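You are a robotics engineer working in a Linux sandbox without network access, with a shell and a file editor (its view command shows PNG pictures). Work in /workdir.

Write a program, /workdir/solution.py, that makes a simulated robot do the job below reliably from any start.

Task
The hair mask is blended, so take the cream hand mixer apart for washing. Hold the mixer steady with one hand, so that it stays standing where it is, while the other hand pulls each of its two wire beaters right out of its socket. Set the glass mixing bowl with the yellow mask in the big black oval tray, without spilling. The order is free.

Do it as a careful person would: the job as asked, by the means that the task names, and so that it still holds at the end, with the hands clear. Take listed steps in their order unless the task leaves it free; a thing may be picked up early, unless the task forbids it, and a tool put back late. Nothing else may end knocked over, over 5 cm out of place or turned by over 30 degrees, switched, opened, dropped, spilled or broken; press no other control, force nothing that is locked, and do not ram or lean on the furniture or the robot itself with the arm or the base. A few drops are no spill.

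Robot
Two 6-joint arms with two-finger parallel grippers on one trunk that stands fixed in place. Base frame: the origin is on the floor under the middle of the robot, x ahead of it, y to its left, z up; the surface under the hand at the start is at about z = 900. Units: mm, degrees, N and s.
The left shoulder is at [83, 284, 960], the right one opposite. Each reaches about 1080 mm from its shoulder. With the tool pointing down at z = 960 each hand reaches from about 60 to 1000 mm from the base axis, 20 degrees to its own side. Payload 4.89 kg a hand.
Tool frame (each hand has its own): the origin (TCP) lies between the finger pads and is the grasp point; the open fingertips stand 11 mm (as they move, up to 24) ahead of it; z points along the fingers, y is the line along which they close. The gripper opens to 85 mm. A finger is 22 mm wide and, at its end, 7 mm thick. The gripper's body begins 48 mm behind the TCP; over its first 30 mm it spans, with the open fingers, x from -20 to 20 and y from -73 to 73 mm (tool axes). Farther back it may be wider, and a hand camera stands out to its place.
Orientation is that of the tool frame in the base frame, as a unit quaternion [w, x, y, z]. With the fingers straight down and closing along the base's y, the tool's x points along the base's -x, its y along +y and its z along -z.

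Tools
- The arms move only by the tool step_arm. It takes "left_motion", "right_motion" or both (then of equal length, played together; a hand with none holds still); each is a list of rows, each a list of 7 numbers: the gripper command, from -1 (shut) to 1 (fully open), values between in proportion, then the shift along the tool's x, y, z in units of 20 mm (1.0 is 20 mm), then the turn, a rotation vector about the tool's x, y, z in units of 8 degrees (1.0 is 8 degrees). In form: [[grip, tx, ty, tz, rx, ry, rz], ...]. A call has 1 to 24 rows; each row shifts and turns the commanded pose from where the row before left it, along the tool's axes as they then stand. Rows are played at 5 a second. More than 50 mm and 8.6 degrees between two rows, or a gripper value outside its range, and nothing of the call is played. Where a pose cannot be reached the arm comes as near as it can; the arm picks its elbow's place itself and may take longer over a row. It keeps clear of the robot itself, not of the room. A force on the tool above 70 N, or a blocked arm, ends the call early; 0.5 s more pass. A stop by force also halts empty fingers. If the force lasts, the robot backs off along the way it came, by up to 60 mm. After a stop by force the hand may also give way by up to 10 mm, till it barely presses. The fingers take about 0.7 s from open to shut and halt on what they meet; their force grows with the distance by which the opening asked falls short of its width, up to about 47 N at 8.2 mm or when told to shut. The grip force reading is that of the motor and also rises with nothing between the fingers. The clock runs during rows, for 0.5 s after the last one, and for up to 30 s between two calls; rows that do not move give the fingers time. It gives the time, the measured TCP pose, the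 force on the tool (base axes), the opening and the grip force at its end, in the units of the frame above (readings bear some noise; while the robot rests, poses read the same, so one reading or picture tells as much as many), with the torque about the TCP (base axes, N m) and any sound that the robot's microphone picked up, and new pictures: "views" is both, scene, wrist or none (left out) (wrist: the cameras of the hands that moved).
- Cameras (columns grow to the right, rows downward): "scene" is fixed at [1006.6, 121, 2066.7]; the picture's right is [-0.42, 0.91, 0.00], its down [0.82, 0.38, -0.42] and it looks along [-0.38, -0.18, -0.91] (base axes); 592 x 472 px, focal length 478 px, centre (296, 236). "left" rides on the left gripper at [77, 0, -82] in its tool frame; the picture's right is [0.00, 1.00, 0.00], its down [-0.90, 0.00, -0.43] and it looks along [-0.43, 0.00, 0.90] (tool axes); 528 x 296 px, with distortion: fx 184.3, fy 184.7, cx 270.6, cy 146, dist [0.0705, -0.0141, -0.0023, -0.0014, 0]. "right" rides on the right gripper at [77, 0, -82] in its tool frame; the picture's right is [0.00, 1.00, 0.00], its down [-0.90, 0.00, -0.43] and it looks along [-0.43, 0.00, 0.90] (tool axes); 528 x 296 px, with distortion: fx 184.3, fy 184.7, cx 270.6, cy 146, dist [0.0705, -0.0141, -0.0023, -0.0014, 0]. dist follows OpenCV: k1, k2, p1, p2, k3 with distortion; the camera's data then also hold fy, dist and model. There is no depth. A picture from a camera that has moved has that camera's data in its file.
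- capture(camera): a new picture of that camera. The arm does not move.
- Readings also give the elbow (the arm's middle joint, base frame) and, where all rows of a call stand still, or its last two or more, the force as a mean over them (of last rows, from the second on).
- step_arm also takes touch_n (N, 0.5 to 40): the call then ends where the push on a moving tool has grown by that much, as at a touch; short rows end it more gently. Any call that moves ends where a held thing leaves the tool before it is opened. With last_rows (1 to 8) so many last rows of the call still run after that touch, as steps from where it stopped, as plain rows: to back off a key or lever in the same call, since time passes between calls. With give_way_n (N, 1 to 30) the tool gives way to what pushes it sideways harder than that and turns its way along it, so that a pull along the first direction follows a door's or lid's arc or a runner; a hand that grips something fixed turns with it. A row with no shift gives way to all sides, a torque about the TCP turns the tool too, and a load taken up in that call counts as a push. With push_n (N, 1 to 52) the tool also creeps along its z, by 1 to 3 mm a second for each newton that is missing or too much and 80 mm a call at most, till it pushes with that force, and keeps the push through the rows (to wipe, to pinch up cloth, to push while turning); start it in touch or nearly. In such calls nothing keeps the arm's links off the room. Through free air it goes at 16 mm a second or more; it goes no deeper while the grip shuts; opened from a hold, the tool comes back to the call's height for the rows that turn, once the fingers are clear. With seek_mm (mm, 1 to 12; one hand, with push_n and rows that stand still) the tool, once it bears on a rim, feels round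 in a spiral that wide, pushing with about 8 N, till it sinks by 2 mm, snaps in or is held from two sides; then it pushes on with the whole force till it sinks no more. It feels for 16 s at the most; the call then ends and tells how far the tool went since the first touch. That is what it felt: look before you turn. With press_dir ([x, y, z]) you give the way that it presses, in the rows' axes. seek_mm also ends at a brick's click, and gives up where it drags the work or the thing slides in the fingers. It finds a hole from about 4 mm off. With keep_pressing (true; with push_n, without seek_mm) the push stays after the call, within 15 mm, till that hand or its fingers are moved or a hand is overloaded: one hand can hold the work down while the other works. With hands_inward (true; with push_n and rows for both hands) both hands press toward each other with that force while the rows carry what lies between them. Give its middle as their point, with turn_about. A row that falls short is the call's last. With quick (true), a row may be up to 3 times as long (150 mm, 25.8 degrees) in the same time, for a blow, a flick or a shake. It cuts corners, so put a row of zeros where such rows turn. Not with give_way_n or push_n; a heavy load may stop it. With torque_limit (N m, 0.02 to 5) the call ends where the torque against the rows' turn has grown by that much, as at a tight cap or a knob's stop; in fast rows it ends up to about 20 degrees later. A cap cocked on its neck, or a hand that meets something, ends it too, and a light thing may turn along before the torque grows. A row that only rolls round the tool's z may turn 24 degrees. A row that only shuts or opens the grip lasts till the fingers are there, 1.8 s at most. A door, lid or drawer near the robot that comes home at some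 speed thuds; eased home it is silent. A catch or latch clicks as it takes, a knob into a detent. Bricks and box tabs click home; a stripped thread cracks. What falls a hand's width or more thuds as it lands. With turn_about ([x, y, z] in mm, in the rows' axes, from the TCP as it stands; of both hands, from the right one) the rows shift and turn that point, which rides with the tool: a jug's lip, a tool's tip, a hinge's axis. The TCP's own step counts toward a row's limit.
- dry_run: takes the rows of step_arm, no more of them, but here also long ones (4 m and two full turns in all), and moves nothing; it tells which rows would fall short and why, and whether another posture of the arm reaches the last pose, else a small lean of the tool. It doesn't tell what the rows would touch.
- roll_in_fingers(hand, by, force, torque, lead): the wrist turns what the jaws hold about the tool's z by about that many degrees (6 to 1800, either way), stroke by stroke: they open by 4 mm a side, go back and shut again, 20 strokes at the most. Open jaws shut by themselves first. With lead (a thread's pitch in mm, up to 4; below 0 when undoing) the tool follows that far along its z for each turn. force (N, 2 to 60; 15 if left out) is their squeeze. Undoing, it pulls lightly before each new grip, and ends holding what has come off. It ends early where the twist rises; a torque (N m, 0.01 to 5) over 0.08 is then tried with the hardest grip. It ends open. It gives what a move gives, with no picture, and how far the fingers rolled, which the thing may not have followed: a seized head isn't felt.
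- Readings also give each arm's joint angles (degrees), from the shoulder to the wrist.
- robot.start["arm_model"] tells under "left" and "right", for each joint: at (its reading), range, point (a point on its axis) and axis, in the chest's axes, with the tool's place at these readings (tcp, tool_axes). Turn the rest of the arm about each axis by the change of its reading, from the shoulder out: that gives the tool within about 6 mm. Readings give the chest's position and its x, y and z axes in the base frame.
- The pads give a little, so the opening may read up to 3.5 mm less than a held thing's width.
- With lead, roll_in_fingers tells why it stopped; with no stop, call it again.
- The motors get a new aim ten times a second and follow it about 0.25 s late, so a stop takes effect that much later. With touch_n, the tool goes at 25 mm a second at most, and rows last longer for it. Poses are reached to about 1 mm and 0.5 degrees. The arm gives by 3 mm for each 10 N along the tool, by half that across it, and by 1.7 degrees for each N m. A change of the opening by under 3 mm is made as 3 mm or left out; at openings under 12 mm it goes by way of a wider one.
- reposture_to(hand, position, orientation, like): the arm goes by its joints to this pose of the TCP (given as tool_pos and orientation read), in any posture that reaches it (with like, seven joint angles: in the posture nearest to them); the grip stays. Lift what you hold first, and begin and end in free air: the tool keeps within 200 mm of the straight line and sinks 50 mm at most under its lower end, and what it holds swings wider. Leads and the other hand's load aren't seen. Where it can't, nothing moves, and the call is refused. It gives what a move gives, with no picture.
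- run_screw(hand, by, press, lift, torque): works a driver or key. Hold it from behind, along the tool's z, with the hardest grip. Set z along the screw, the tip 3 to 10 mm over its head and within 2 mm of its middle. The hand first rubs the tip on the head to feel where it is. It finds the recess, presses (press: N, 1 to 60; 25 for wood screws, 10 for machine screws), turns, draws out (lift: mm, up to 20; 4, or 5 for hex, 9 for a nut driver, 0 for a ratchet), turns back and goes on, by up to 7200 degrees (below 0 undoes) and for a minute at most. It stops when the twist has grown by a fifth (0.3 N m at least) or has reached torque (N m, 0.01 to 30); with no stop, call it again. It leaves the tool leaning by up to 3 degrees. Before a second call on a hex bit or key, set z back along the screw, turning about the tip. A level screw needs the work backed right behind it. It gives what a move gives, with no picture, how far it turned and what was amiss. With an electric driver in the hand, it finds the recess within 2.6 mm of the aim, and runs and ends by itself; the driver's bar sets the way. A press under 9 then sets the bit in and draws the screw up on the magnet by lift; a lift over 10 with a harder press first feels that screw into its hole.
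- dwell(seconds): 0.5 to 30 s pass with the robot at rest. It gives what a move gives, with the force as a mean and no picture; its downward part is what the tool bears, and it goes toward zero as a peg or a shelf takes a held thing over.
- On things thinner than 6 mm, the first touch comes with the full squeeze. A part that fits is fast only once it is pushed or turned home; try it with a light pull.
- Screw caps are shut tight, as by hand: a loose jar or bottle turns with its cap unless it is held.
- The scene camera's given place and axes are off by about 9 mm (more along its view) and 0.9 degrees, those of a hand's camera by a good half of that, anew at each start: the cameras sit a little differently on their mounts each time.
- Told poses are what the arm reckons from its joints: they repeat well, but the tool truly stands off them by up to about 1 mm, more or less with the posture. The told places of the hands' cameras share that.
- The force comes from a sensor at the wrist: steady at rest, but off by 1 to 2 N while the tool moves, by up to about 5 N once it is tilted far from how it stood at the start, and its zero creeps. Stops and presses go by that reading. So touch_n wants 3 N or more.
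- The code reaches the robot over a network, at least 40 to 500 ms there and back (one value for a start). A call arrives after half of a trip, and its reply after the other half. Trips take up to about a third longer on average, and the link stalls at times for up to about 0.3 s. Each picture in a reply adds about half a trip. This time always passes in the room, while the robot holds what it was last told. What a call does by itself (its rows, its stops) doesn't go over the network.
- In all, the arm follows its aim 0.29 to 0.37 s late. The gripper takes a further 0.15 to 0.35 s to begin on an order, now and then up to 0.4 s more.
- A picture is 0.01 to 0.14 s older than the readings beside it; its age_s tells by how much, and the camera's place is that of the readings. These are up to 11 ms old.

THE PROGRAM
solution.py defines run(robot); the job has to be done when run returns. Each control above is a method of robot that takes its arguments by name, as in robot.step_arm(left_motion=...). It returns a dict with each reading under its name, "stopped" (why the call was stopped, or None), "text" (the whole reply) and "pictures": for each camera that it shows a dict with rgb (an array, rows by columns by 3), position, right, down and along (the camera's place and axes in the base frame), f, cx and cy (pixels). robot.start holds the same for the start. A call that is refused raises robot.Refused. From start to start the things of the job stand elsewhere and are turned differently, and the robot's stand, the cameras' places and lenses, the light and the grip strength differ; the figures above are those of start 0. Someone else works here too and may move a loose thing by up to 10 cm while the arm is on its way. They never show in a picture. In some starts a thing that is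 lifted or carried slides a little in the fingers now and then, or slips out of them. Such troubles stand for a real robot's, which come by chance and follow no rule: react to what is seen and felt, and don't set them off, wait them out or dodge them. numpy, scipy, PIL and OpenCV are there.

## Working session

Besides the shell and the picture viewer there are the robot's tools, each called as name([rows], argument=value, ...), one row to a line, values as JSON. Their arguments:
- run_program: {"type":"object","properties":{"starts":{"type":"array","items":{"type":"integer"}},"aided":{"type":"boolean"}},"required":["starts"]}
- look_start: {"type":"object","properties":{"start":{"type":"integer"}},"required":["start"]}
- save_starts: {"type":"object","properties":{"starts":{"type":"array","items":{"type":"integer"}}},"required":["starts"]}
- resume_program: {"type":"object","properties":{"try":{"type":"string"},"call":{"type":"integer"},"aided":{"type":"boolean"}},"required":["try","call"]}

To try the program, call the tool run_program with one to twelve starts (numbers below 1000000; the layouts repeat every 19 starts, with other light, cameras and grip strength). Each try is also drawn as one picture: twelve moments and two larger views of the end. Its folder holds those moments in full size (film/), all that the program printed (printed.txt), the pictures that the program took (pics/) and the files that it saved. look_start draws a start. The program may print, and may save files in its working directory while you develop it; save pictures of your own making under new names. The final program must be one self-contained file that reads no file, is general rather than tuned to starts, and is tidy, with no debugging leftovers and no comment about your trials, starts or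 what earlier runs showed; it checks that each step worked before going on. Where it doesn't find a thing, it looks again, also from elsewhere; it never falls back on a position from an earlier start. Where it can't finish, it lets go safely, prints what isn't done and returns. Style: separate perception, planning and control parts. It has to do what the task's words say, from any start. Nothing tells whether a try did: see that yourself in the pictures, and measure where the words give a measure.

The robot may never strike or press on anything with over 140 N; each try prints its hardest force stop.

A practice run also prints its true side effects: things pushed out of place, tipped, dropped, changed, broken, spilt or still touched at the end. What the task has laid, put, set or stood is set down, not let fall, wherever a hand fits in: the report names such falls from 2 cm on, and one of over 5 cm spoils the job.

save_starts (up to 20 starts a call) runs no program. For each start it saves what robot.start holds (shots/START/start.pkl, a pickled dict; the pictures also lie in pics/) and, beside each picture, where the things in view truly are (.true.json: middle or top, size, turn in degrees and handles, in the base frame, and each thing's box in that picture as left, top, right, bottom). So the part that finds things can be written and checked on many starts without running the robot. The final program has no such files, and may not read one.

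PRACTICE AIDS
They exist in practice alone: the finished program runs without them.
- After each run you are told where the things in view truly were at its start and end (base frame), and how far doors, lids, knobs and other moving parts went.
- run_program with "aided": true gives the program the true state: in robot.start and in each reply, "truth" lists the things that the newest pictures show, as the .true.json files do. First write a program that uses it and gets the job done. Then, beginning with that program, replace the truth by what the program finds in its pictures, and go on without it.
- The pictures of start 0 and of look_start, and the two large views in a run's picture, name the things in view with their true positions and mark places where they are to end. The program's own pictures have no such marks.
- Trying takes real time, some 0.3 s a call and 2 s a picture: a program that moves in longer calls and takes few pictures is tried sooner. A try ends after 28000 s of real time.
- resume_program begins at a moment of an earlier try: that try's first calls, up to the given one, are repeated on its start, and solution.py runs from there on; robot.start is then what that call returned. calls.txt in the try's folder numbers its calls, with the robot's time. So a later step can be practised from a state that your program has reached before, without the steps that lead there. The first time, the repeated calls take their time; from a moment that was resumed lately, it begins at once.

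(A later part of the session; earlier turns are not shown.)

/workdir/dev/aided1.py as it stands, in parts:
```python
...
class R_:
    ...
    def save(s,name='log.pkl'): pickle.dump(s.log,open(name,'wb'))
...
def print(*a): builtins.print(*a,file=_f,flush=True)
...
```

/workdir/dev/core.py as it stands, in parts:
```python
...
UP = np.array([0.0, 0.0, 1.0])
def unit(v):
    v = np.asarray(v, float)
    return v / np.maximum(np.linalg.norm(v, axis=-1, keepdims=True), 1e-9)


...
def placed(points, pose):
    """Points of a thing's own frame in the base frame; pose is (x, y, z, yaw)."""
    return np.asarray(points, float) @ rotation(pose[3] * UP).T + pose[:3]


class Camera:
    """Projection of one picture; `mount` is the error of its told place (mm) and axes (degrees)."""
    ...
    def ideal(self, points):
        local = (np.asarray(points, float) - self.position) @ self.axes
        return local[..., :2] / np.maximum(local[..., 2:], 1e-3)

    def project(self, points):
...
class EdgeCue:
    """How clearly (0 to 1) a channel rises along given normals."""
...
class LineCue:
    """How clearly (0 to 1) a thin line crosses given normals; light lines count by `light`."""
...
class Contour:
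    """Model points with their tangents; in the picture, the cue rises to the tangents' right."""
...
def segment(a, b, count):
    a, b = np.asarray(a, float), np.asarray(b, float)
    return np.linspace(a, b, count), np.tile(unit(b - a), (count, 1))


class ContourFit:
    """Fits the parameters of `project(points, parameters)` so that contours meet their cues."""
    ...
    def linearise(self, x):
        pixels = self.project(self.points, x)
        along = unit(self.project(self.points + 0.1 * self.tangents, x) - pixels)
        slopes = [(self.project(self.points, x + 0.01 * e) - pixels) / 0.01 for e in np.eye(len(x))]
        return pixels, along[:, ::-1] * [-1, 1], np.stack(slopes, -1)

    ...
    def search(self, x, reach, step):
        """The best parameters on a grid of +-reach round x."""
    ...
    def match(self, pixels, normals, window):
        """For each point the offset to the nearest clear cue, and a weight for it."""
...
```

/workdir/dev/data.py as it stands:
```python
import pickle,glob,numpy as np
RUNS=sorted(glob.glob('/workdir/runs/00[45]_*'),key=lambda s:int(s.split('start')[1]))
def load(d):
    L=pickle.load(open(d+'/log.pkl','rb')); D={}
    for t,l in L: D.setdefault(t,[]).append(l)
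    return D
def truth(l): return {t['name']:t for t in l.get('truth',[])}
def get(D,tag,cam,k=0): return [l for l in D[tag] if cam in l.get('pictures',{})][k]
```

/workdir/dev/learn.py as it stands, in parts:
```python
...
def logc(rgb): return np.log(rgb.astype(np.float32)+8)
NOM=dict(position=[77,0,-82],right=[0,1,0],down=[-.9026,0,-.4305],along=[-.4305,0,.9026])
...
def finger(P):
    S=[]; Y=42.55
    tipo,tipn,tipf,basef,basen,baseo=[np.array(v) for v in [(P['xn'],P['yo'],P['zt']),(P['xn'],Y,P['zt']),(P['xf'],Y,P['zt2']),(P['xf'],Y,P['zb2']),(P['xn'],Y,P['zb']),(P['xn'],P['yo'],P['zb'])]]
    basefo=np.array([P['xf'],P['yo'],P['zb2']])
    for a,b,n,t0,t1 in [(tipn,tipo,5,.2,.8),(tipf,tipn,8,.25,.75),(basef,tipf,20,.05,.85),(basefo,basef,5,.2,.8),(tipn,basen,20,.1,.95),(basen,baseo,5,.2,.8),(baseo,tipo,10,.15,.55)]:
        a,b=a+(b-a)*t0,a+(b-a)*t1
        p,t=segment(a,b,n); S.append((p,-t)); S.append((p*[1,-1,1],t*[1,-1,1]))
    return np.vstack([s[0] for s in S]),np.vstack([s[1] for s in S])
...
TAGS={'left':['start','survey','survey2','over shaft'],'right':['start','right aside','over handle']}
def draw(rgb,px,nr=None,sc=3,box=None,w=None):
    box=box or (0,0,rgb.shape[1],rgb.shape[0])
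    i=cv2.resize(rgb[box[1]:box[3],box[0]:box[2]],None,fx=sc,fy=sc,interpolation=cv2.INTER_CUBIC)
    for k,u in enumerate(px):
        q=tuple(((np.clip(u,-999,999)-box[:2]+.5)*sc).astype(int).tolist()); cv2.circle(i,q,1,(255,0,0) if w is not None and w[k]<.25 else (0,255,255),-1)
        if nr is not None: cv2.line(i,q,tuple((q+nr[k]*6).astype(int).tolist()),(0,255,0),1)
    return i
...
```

View /workdir/tmp/a.png

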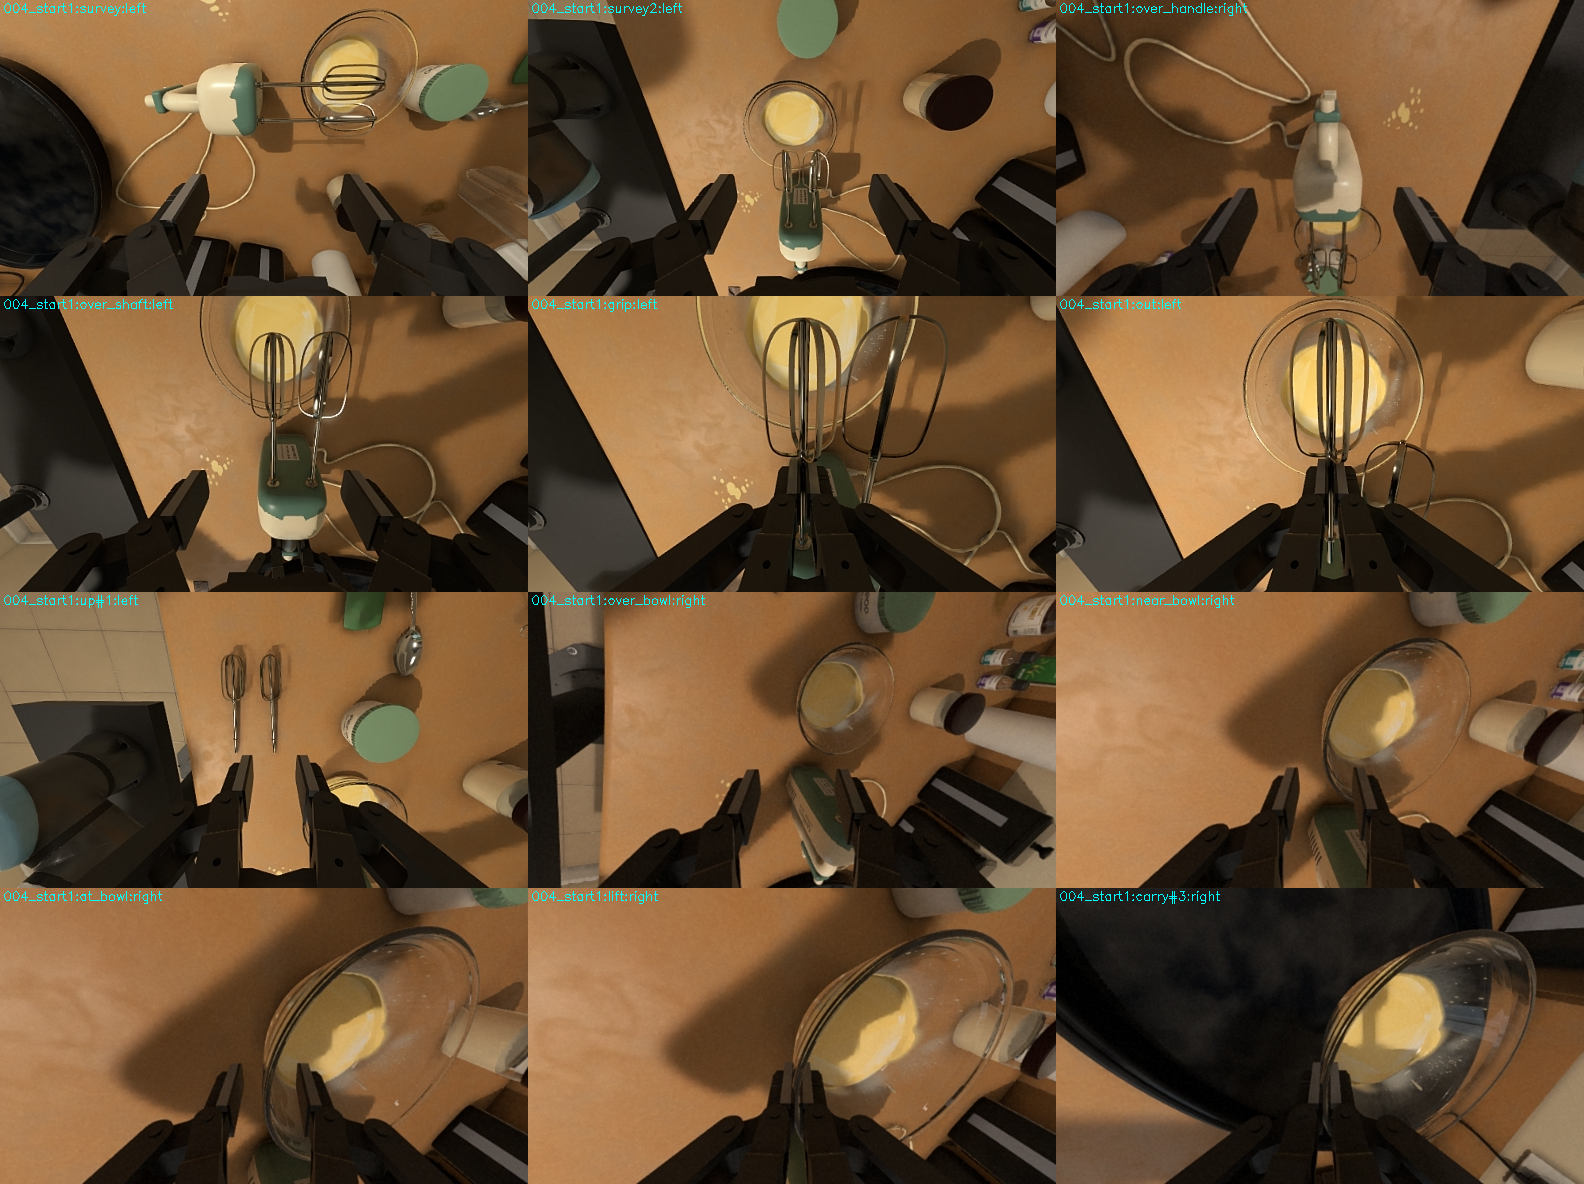

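View /workdir/tmp/b.png

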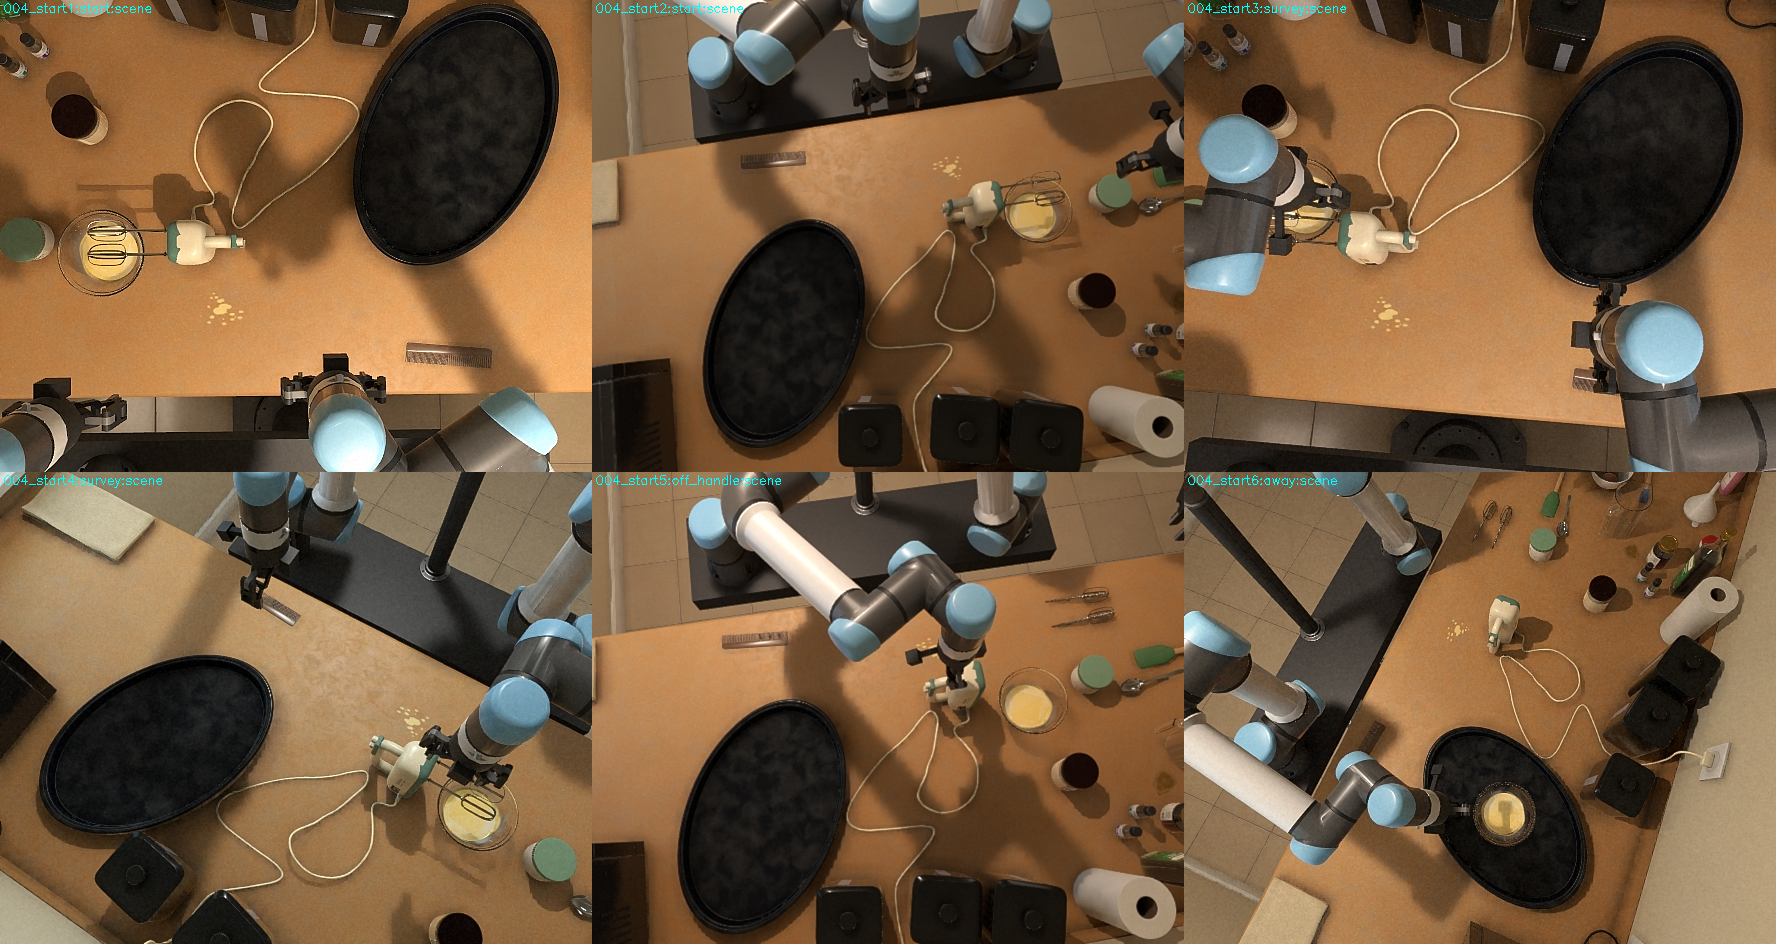

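```bash
cd /workdir/dev && sed -i 's/S.append((p,-t)); S.append((p\*\[1,-1,1\],t\*\[1,-1,1\]))/S.append((p,t)); S.append((p*[1,-1,1],-t*[1,-1,1]))/' learn.py && python learn.py
```

```text
[ -2.32 -13.31 -10.57   0.17  -0.12  -0.13] [np.float64(0.2866630742874795)]
[-7.72 -6.46  5.62  0.16 -0.26 -0.01] [np.float64(0.2524655423597149)]
[-8.96 -3.75  4.23  0.09 -0.21  0.09] [np.float64(0.2437804745602653)]
[-10.76  -4.24   9.83   0.2   -0.37  -0.11] [np.float64(0.23044299010156707)]
[-9.9  -7.94  7.82  0.22 -0.14  0.27] [np.float64(0.27208839077436087)]
[-8.84 -3.82  7.2   0.17 -0.28 -0.06] [np.float64(0.21807143199121934)]
```

View /workdir/tmp/a.png

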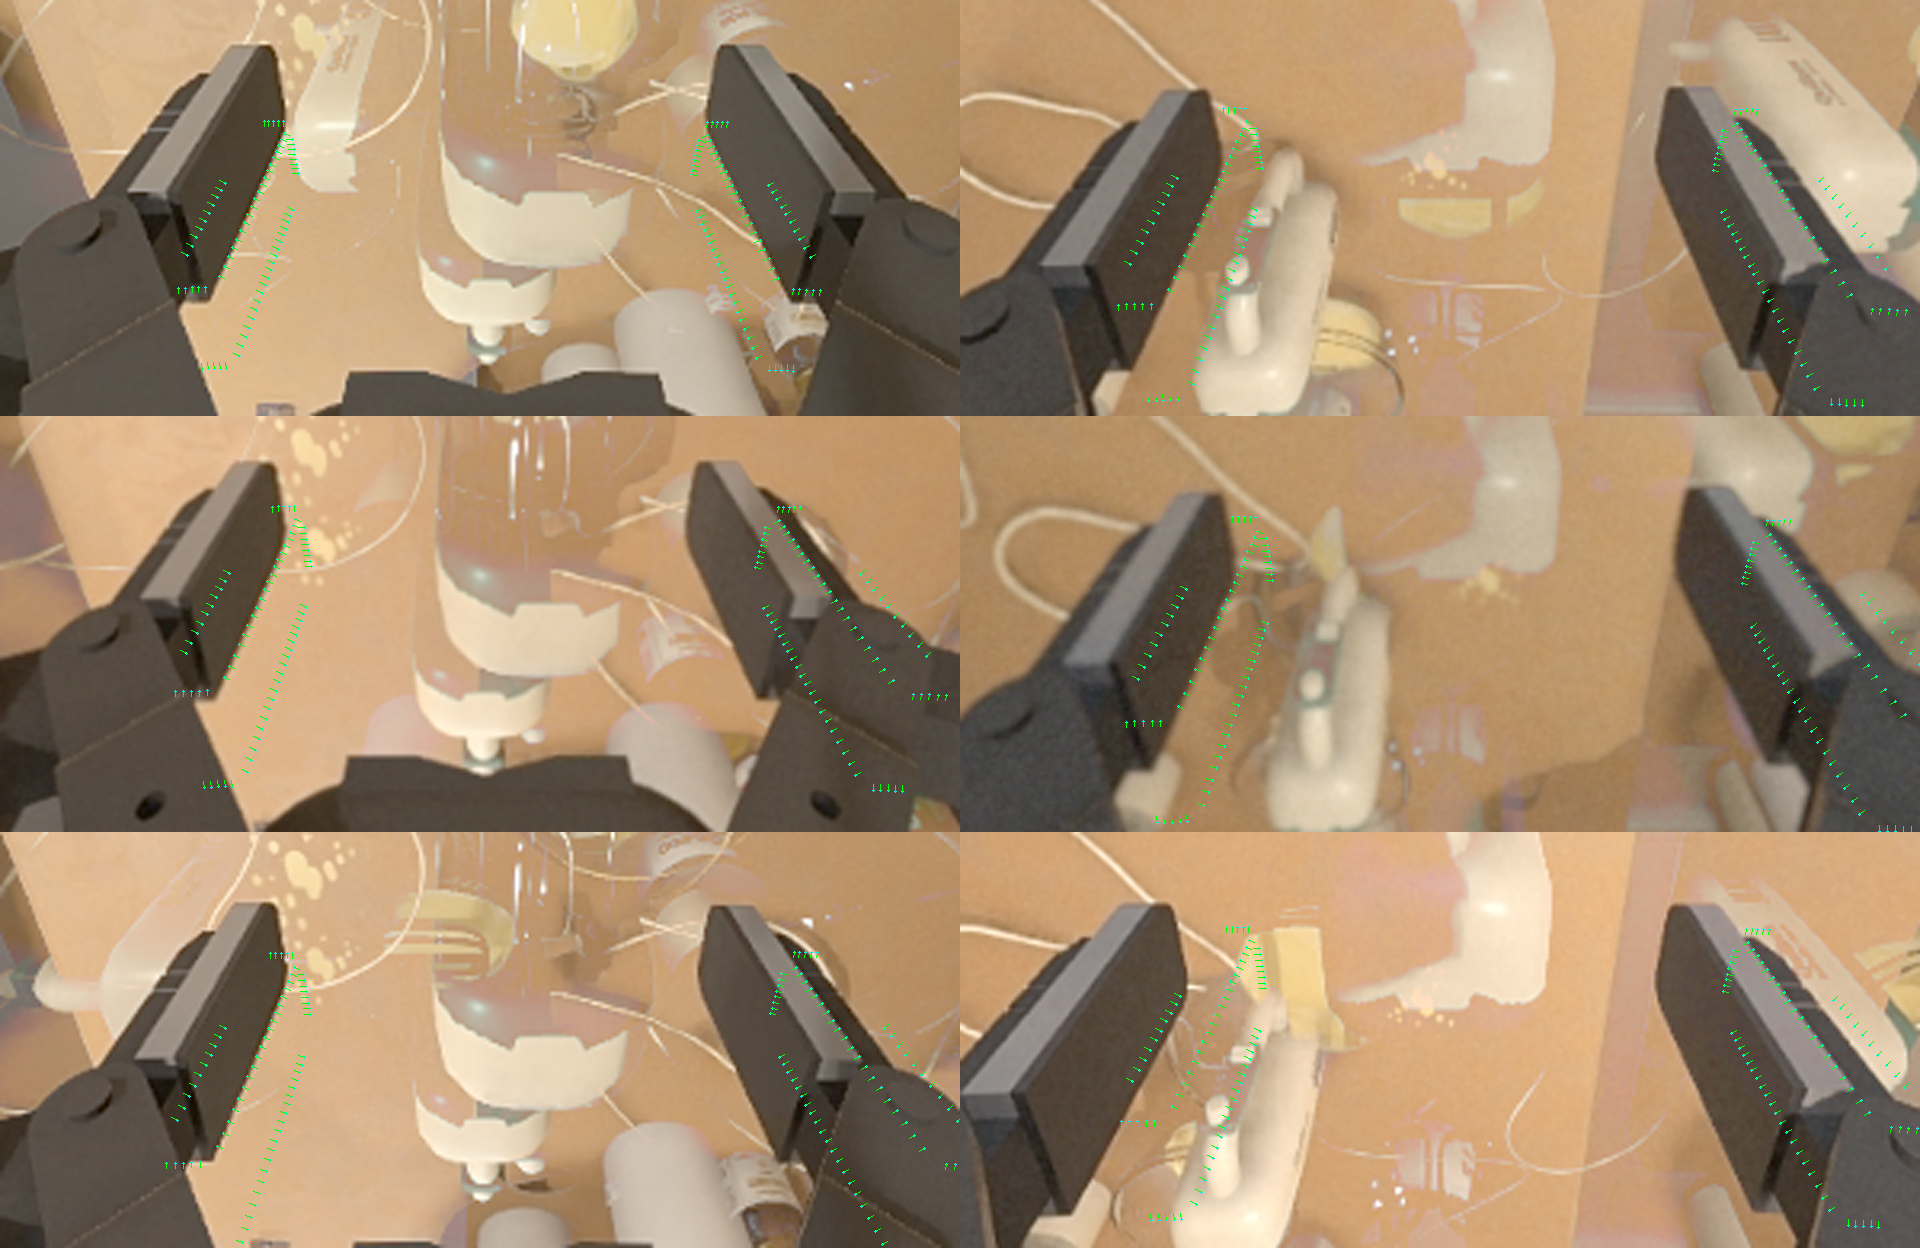

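```bash
cd /workdir/dev && sed -i 's/S.append((p,t)); S.append((p\*\[1,-1,1\],-t\*\[1,-1,1\]))/S.append((p,-t)); S.append((p*[1,-1,1],t*[1,-1,1]))/' learn.py && python learn.py
```

```text
[-2.81  5.11  1.44  0.1  -0.09  0.35] [np.float64(0.30684604987652364)]
[ 0.59 -2.3   4.54  0.04 -0.02 -0.27] [np.float64(0.26336597383730914)]
[-0.72  3.89 -4.7  -0.26 -0.    0.12] [np.float64(0.3424546633984089)]
[-2.28  0.87  6.62  0.04 -0.02  0.14] [np.float64(0.34308570366087277)]
[-1.77 -0.61 -2.29  0.06 -0.14  0.13] [np.float64(0.29288781487278975)]
[ 3.3   1.15  9.62  0.29  0.15 -0.15] [np.float64(0.4133567466546694)]
```

View /workdir/tmp/a.png

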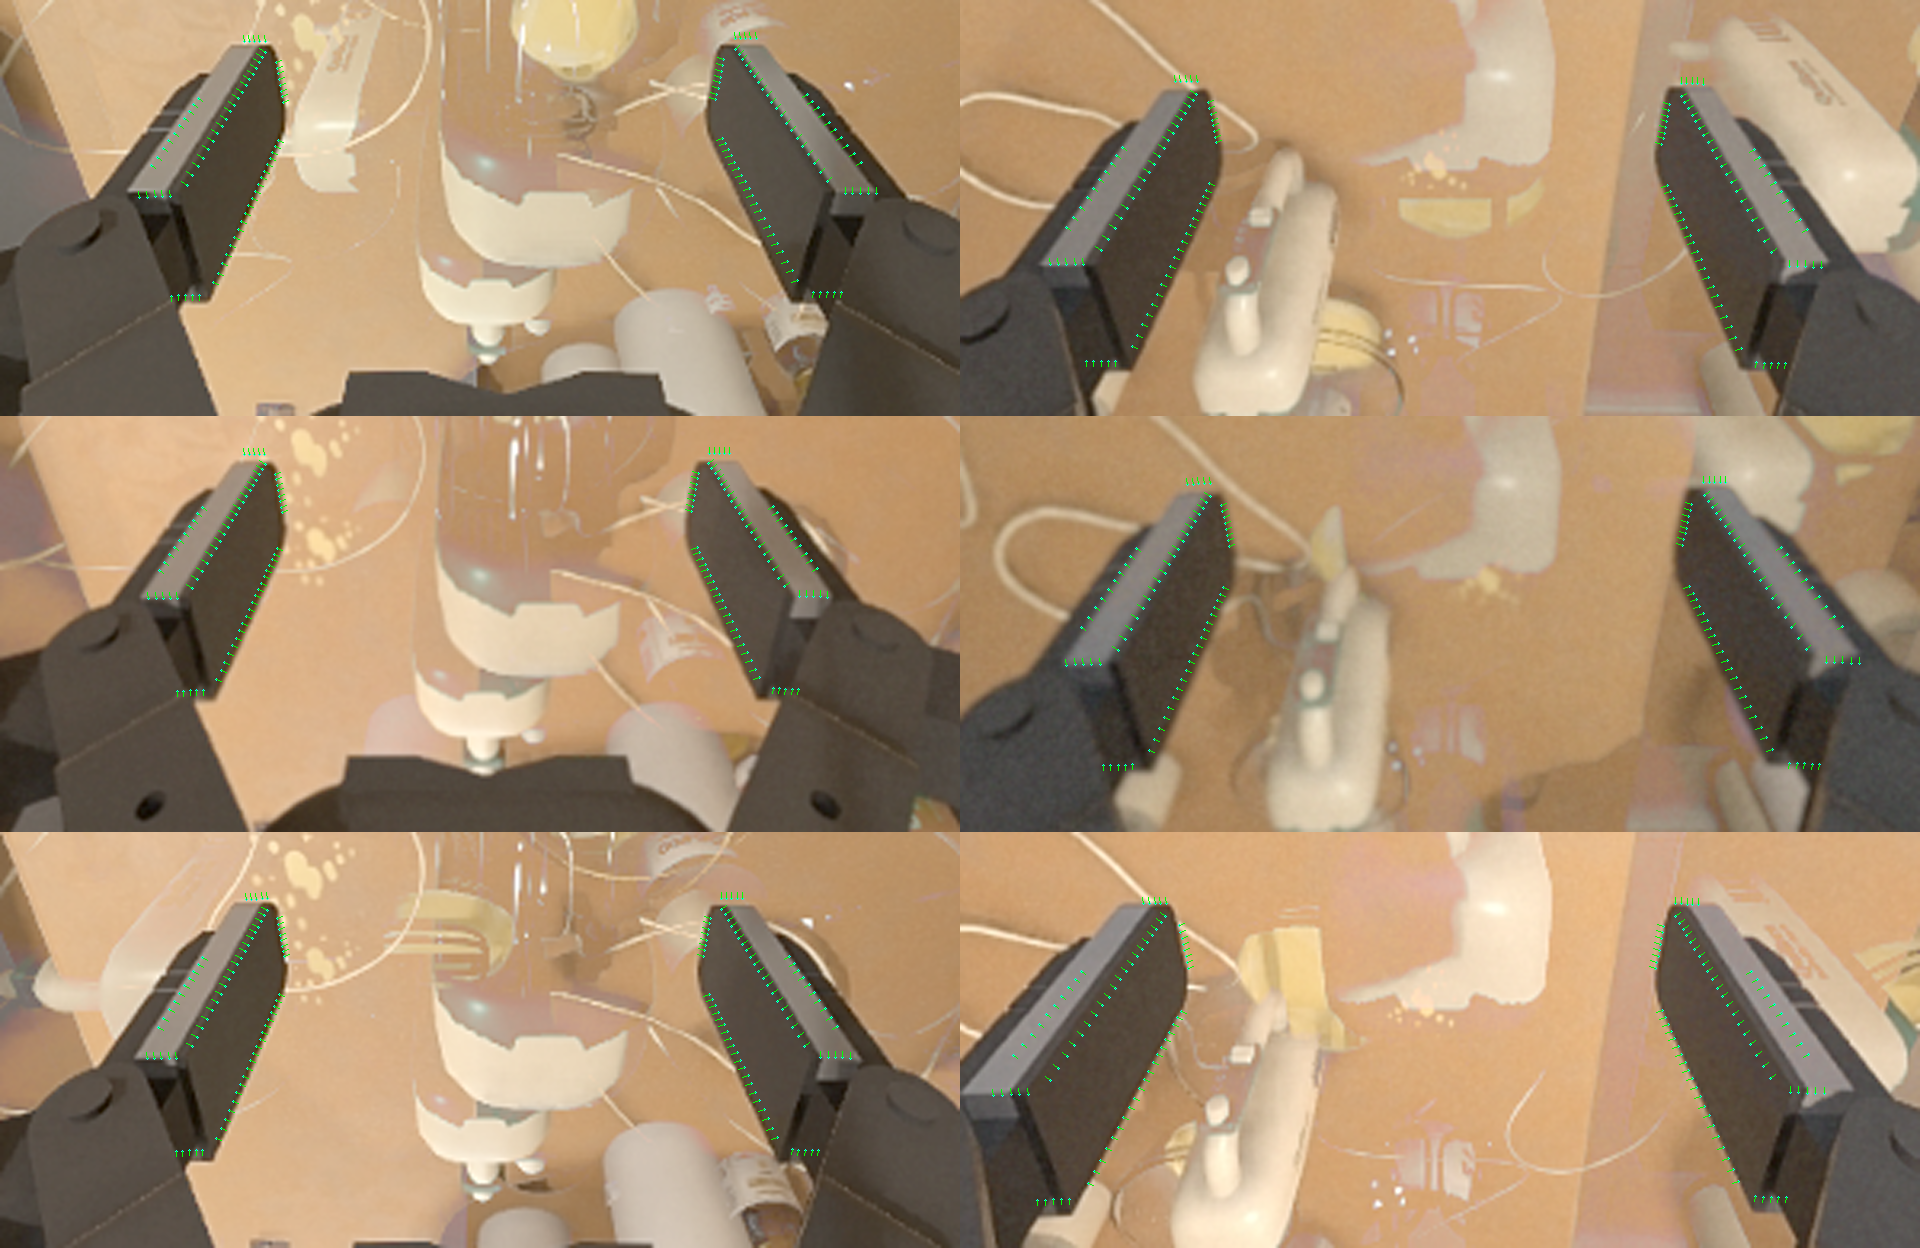

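```bash
cd /workdir/dev && cat > v1.py <<'E'
from learn import *
ims=[]
for d in [RUNS[1],RUNS[4],RUNS[9]]:
    D=load(d); row=[];row2=[]
    for tag,h,box in [('survey','left',(120,0,440,200)),('over handle','right',(190,60,350,296)),('over shaft','left',(190,20,350,296))]:
        rgb=get(D,tag,h)['pictures'][h]['rgb']; L=logc(rgb); c=L[...,2]-L[...,0]; c=c-np.median(c)
        sc=330/(box[3]-box[1])
        f=lambda i:cv2.resize(i[box[1]:box[3],box[0]:box[2]],(int(sc*(box[2]-box[0])),330),interpolation=cv2.INTER_CUBIC)
        row+= [f(rgb),f(np.dstack([np.clip(60+c*150,0,255).astype(np.uint8)]*3))]
    ims.append(np.hstack(row))
cv2.imwrite('../tmp/a.png',np.vstack(ims)[...,::-1])
E
python v1.py
```

```text
(no output)
```

View /workdir/tmp/a.png

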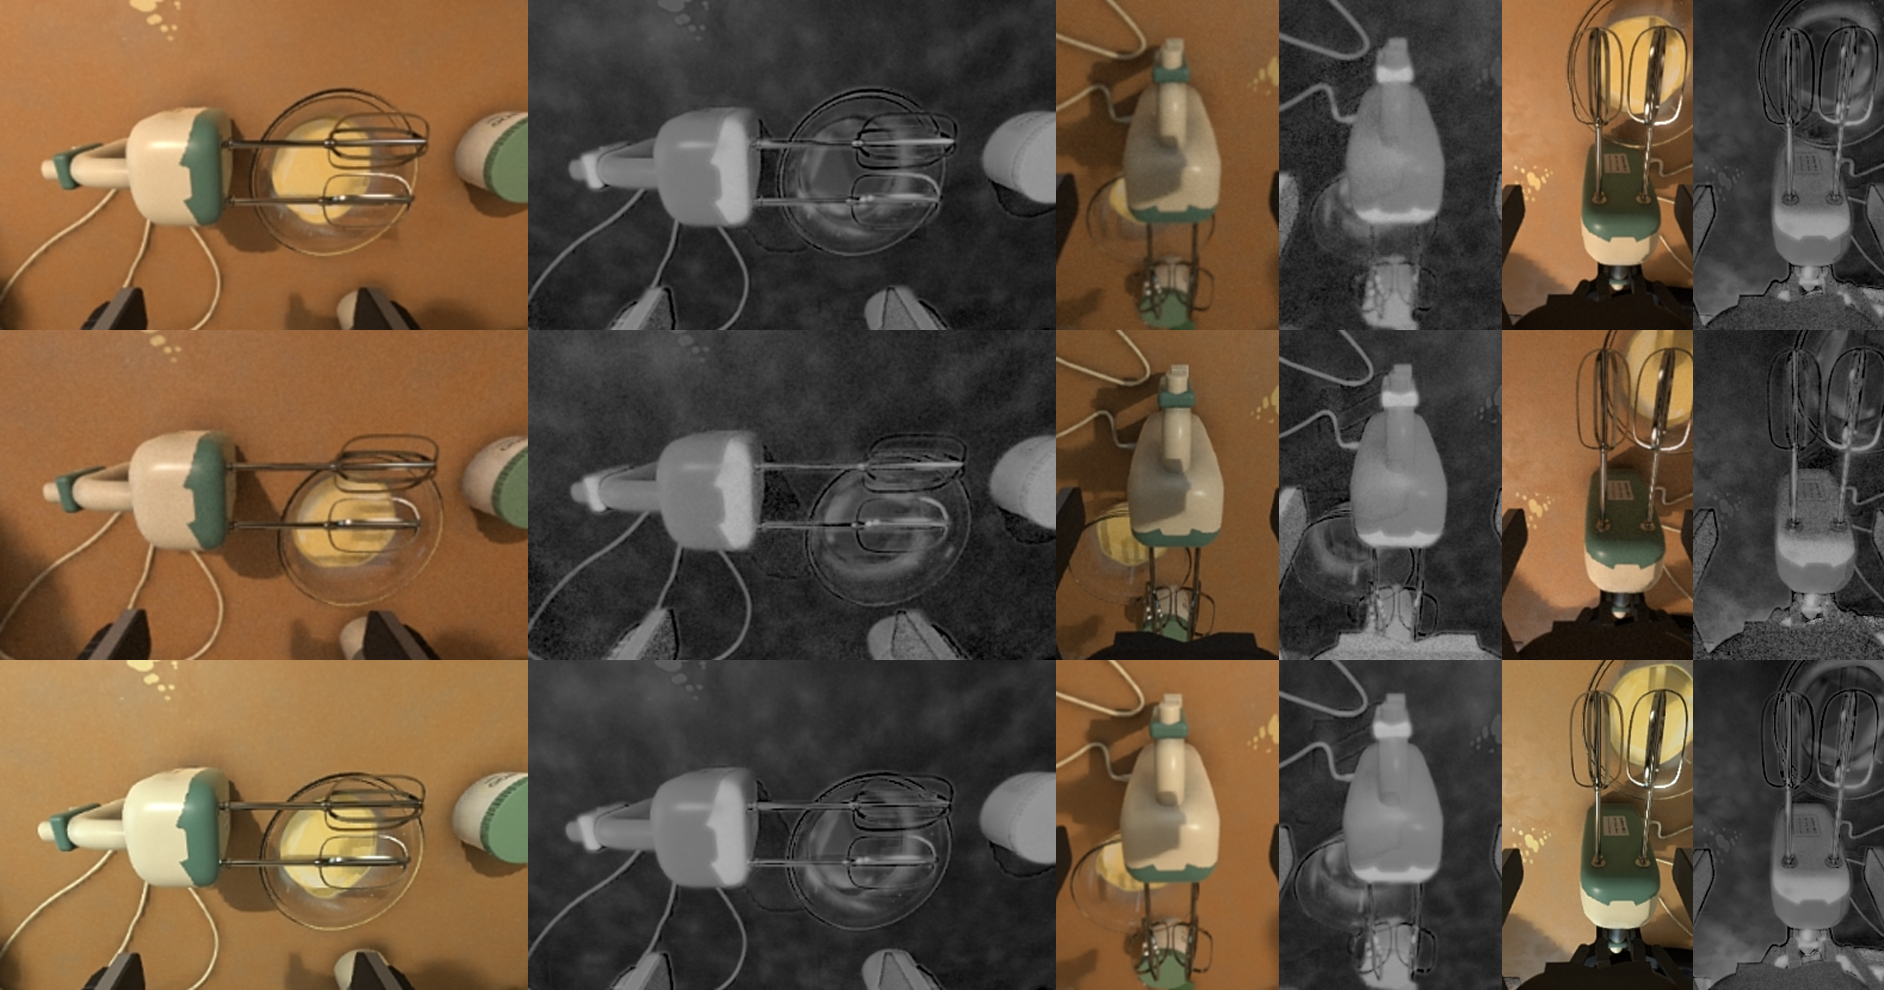

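```bash
cd /workdir/dev && cat > learn2.py <<'E'
from core import *
from data import *
from learn import logc,NOM,TAGS,draw
import sys,json,os
np.set_printoptions(precision=2,suppress=True,linewidth=180)
P0=dict(xn=10.5,xf=-9.5,yi=44.,yo=49.,zt=9.5,zb=-25.,zt2=10.,zb2=-25.,
        X0=-52.,X1=-16.,w0=15.,w1=20.,Z0=16.,Za=157.,Zb=162.,r=16.,hz=150.,hr=10.8,sy=21.5,sz=151.,rr=82.,rz=973.)
if os.path.exists('P.json'): P0.update(json.load(open('P.json')))
def finger(P):
    S=[]; Y=42.55; A=np.array
    xn,xf,yi,yo,zt,zb,zt2,zb2=[P[k] for k in 'xn xf yi yo zt zb zt2 zb2'.split()]
    for a,b,n,t0,t1 in [((xn,yo,zt),(xn,yi,zt),6,.2,.9),((xn,Y,zt2),(xf,Y,zt2),8,.25,.75),((xf,Y,zt2),(xf,Y,zb2),20,.15,.95),((xf,Y,zb2),(xf,yo,zb2),3,.15,.4),
        ((xn,yi,zb),(xn,yi,zt),20,.05,.9),((xn,yo,zb),(xn,yi,zb),6,.2,.8),((xn,yo,zt),(xn,yo,zb),10,.45,.9)]:
        a,b=A(a),A(b); a,b=a+(b-a)*t0,a+(b-a)*t1
        p,t=segment(a,b,n); S.append((p,t)); S.append((p*[1,-1,1],-t*[1,-1,1]))
    return np.vstack([s[0] for s in S]),np.vstack([s[1] for s in S])
k=np.arange(400)+.5; z=1-2*k/400; DIRS=np.column_stack([np.sqrt(1-z*z)*np.cos(2.399963*k),np.sqrt(1-z*z)*np.sin(2.399963*k),z])
def body(P):
    C=np.array([(X,s*w,Z) for X,w,Zt in [(P['X0'],P['w0'],P['Za']),(P['X1'],P['w1'],P['Zb'])] for s in (-1,1) for Z in (P['Z0'],Zt)])
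    return (C[:,None]+P['r']*DIRS).reshape(-1,3)
def hull(cam,pts,n):
    q=cam.ideal(pts); idx=cv2.convexHull(q.astype(np.float32),returnPoints=False)[:,0]; idx=np.r_[idx,idx[0]]
    s=np.r_[0,np.cumsum(np.linalg.norm(np.diff(q[idx],axis=0),axis=1))]; u=np.interp((np.arange(n)+.5)/n*s[-1],s,np.arange(len(s)))
    i=u.astype(int); return idx[i],idx[i+1],(u-i)[:,None]
def contours(pic,m,pose,bowl,parts):
    cam=Camera(pic,m); L=logc(pic['rgb']); E=EdgeCue(L[...,2]-L[...,0],.04); out=[]
    if 'b' in parts:
        i,j,w=hull(cam,placed(body(P0),pose),80)
        def f(P,i=i,j=j,w=w):
            b=placed(body(P),pose); return b[i]*(1-w)+b[j]*w,unit(b[j]-b[i])
        out.append(('body',f,E))
    if 'h' in parts:
        for s in (-1,1):
            def f(P,s=s):
                p,t=segment(*placed([[-76,0,P['hz']],[-104,0,P['hz']]][::s],pose),10)
                return p+P['hr']*unit(np.cross(t,p-cam.position)),t
            out.append(('handle',f,E))
    if 's' in parts:
        for s in (-1,1):
            out.append(('shaft',lambda P,s=s:segment(*placed([[12,s*P['sy'],P['sz']],[72,s*P['sy'],P['sz']]],pose),25),LineCue(L.mean(2),.02,1.8)))
    if 'r' in parts:
        a=np.linspace(0,2*np.pi,90,endpoint=False); u=np.column_stack([np.cos(a),np.sin(a),0*a])
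        out.append(('rim',lambda P:(u*P['rr']+[*bowl[:2],P['rz']],np.cross(UP,u)),LineCue(L.mean(2),.02,1.,.5)))
    return out
VIEWS={'left':[('survey','bhsr'),('survey2','bsr'),('over shaft','bs')],'right':[('over handle','bs'),('over bowl','r'),('near bowl','r')]}
def cache():
    if os.path.exists('../tmp/cache.pkl'): return pickle.load(open('../tmp/cache.pkl','rb'))
    C=[]
    for d in RUNS:
        D=load(d); T=truth(D['start'][0])
        S=np.array(T['hand mixer']['centre'])+[-8.5,63,63]
        for h in TAGS:
            comp=np.max([get(D,t,h)['pictures'][h]['rgb'] for t in TAGS[h]],0); p=get(D,'start',h)['pictures'][h]
            C.append(dict(d=d,h=h,fp={**p,**NOM,'rgb':comp},pose=np.array([S[0],S[1],900,90.]),
              views=[(t,get(D,t,h)['pictures'][h],truth(get(D,t,h)).get('glass mixing bowl',T['glass mixing bowl'])['centre'],parts) for t,parts in VIEWS[h]]))
    pickle.dump(C,open('../tmp/cache.pkl','wb')); return C
def groups(c,m):
    G=[(c['fp'],[('finger',finger,EdgeCue(logc(c['fp']['rgb'].mean(2)),.06))])]
    for t,pic,bowl,parts in c['views']: G.append((pic,contours(pic,m,c['pose'],bowl,parts)))
    return G
def mk(pic,cs,P): return ContourFit([Contour(*f(P),cue) for _,f,cue in cs],lambda pts,m:Camera(pic,m).project(pts))
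SP=np.array([3.5,3.5,3.5,.35,.35,.35])
if __name__=='__main__':
    C=cache(); K=list(P0); nk=len(K)
    M=np.load('M.npy') if os.path.exists('M.npy') else np.array([mk(*groups(c,np.zeros(6))[0],P0).search(np.zeros(6),[12,12,12,0,0,0],[1,1,2,1,1,1]) for c in C])
    for it,win in enumerate(map(float,sys.argv[1:])):
        H=np.zeros((nk+6*len(C),)*2); g=np.zeros(len(H)); sup={}
        for ci,c in enumerate(C):
            ix=np.r_[:nk,nk+6*ci+np.arange(6)]
            for pic,cs in groups(c,M[ci]):
                F=mk(pic,cs,P0); px,nr,sl=F.linearise(M[ci]); off,w=F.match(px,nr,win); cam=Camera(pic,M[ci])
                J=np.column_stack([((cam.project(np.vstack([f({**P0,k:P0[k]+.01})[0] for _,f,_ in cs]))-px)*nr).sum(1)/.01 for k in K]+[np.einsum('npk,np->nk',sl,nr)])
                H[np.ix_(ix,ix)]+=J.T@(J*w[:,None]); g[ix]+=J.T@(off*w)
                for (n,_,_),ww,oo in zip(cs,np.split(w,F.cuts),np.split(off,F.cuts)): sup.setdefault(n+c['h'][0],[]).append((ww.mean(),np.sqrt((ww*oo**2).sum()/(ww.sum()+1e-9))))
        H+=np.diag(np.r_[np.full(nk,1.),np.tile(1/SP**2,len(C))]); g[nk:]-=(M/SP**2).ravel()
        dx=np.linalg.solve(H,g); M+=dx[nk:].reshape(-1,6)
        for k,v in zip(K,dx): P0[k]+=v
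        print(win,{k:np.mean(v,0).round(2).tolist() for k,v in sup.items()})
    print({k:round(float(v),1) for k,v in P0.items()}); print(M.mean(0),M.std(0),np.abs(M).max(0))
    json.dump(P0,open('P.json','w')); np.save('M.npy',M)
    ims=[]
    for ci in (2,3,8,9):
        row=[]
        for pic,cs in groups(C[ci],M[ci]):
            F=mk(pic,cs,P0); px,nr,_=F.linearise(M[ci]); row.append(draw(pic['rgb'],px,None,1.6,(120,0,420,296),F.match(px,nr,1)[1]))
        ims.append(np.hstack(row))
    cv2.imwrite('../tmp/a.png',np.vstack(ims)[...,::-1])
E
time python learn2.py 3 2 2 1.5 1.5 1 1 1
```

```text
3.0 {'fingerl': [0.77, 1.14], 'bodyl': [0.51, 1.79], 'handlel': [0.6, 1.28], 'shaftl': [0.43, 2.54], 'riml': [0.68, 0.97], 'fingerr': [0.76, 1.21], 'bodyr': [0.39, 2.45], 'shaftr': [0.65, 0.93], 'rimr': [0.65, 1.06]}
2.0 {'fingerl': [0.81, 0.44], 'bodyl': [0.51, 1.19], 'handlel': [0.59, 0.91], 'shaftl': [0.32, 2.17], 'riml': [0.66, 0.72], 'fingerr': [0.8, 0.47], 'bodyr': [0.45, 1.53], 'shaftr': [0.66, 0.64], 'rimr': [0.66, 0.69]}
2.0 {'fingerl': [0.81, 0.39], 'bodyl': [0.55, 1.05], 'handlel': [0.61, 0.78], 'shaftl': [0.32, 2.16], 'riml': [0.68, 0.65], 'fingerr': [0.81, 0.4], 'bodyr': [0.56, 1.21], 'shaftr': [0.66, 0.64], 'rimr': [0.67, 0.6]}
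1.5 {'fingerl': [0.8, 0.38], 'bodyl': [0.51, 0.9], 'handlel': [0.59, 0.67], 'shaftl': [0.25, 1.95], 'riml': [0.65, 0.58], 'fingerr': [0.8, 0.35], 'bodyr': [0.55, 0.9], 'shaftr': [0.61, 0.63], 'rimr': [0.65, 0.53]}
1.5 {'fingerl': [0.8, 0.36], 'bodyl': [0.52, 0.9], 'handlel': [0.59, 0.64], 'shaftl': [0.25, 1.95], 'riml': [0.66, 0.57], 'fingerr': [0.8, 0.34], 'bodyr': [0.56, 0.86], 'shaftr': [0.6, 0.66], 'rimr': [0.66, 0.52]}
1.0 {'fingerl': [0.78, 0.33], 'bodyl': [0.43, 0.73], 'handlel': [0.54, 0.53], 'shaftl': [0.16, 1.67], 'riml': [0.61, 0.51], 'fingerr': [0.78, 0.29], 'bodyr': [0.48, 0.73], 'shaftr': [0.53, 0.59], 'rimr': [0.61, 0.47]}
1.0 {'fingerl': [0.78, 0.31], 'bodyl': [0.43, 0.73], 'handlel': [0.55, 0.52], 'shaftl': [0.16, 1.72], 'riml': [0.61, 0.51], 'fingerr': [0.78, 0.28], 'bodyr': [0.48, 0.73], 'shaftr': [0.58, 0.45], 'rimr': [0.62, 0.46]}
1.0 {'fingerl': [0.78, 0.31], 'bodyl': [0.43, 0.72], 'handlel': [0.55, 0.52], 'shaftl': [0.16, 1.74], 'riml': [0.61, 0.51], 'fingerr': [0.78, 0.28], 'bodyr': [0.48, 0.72], 'shaftr': [0.59, 0.4], 'rimr': [0.62, 0.46]}
{'xn': 11.1, 'xf': -10.6, 'yi': 43.8, 'yo': 49.2, 'zt': 8.7, 'zb': -25.5, 'zt2': 11.8, 'zb2': -25.1, 'X0': -43.6, 'X1': -23.3, 'w0': 14.4, 'w1': 13.9, 'Z0': 17.7, 'Za': 153.2, 'Zb': 155.2, 'r': 25.3, 'hz': 152.1, 'hr': 10.5, 'sy': 21.2, 'sz': 149.9, 'rr': 82.7, 'rz': 972.9}
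[-0.36  0.04  0.53 -0.03  0.03 -0.02] [2.78 2.98 5.49 0.29 0.32 0.39] [ 6.2   5.76 11.83  0.74  0.69  0.77]
real	0m19.216s
user	0m18.339s
sys	0m0.882s
```

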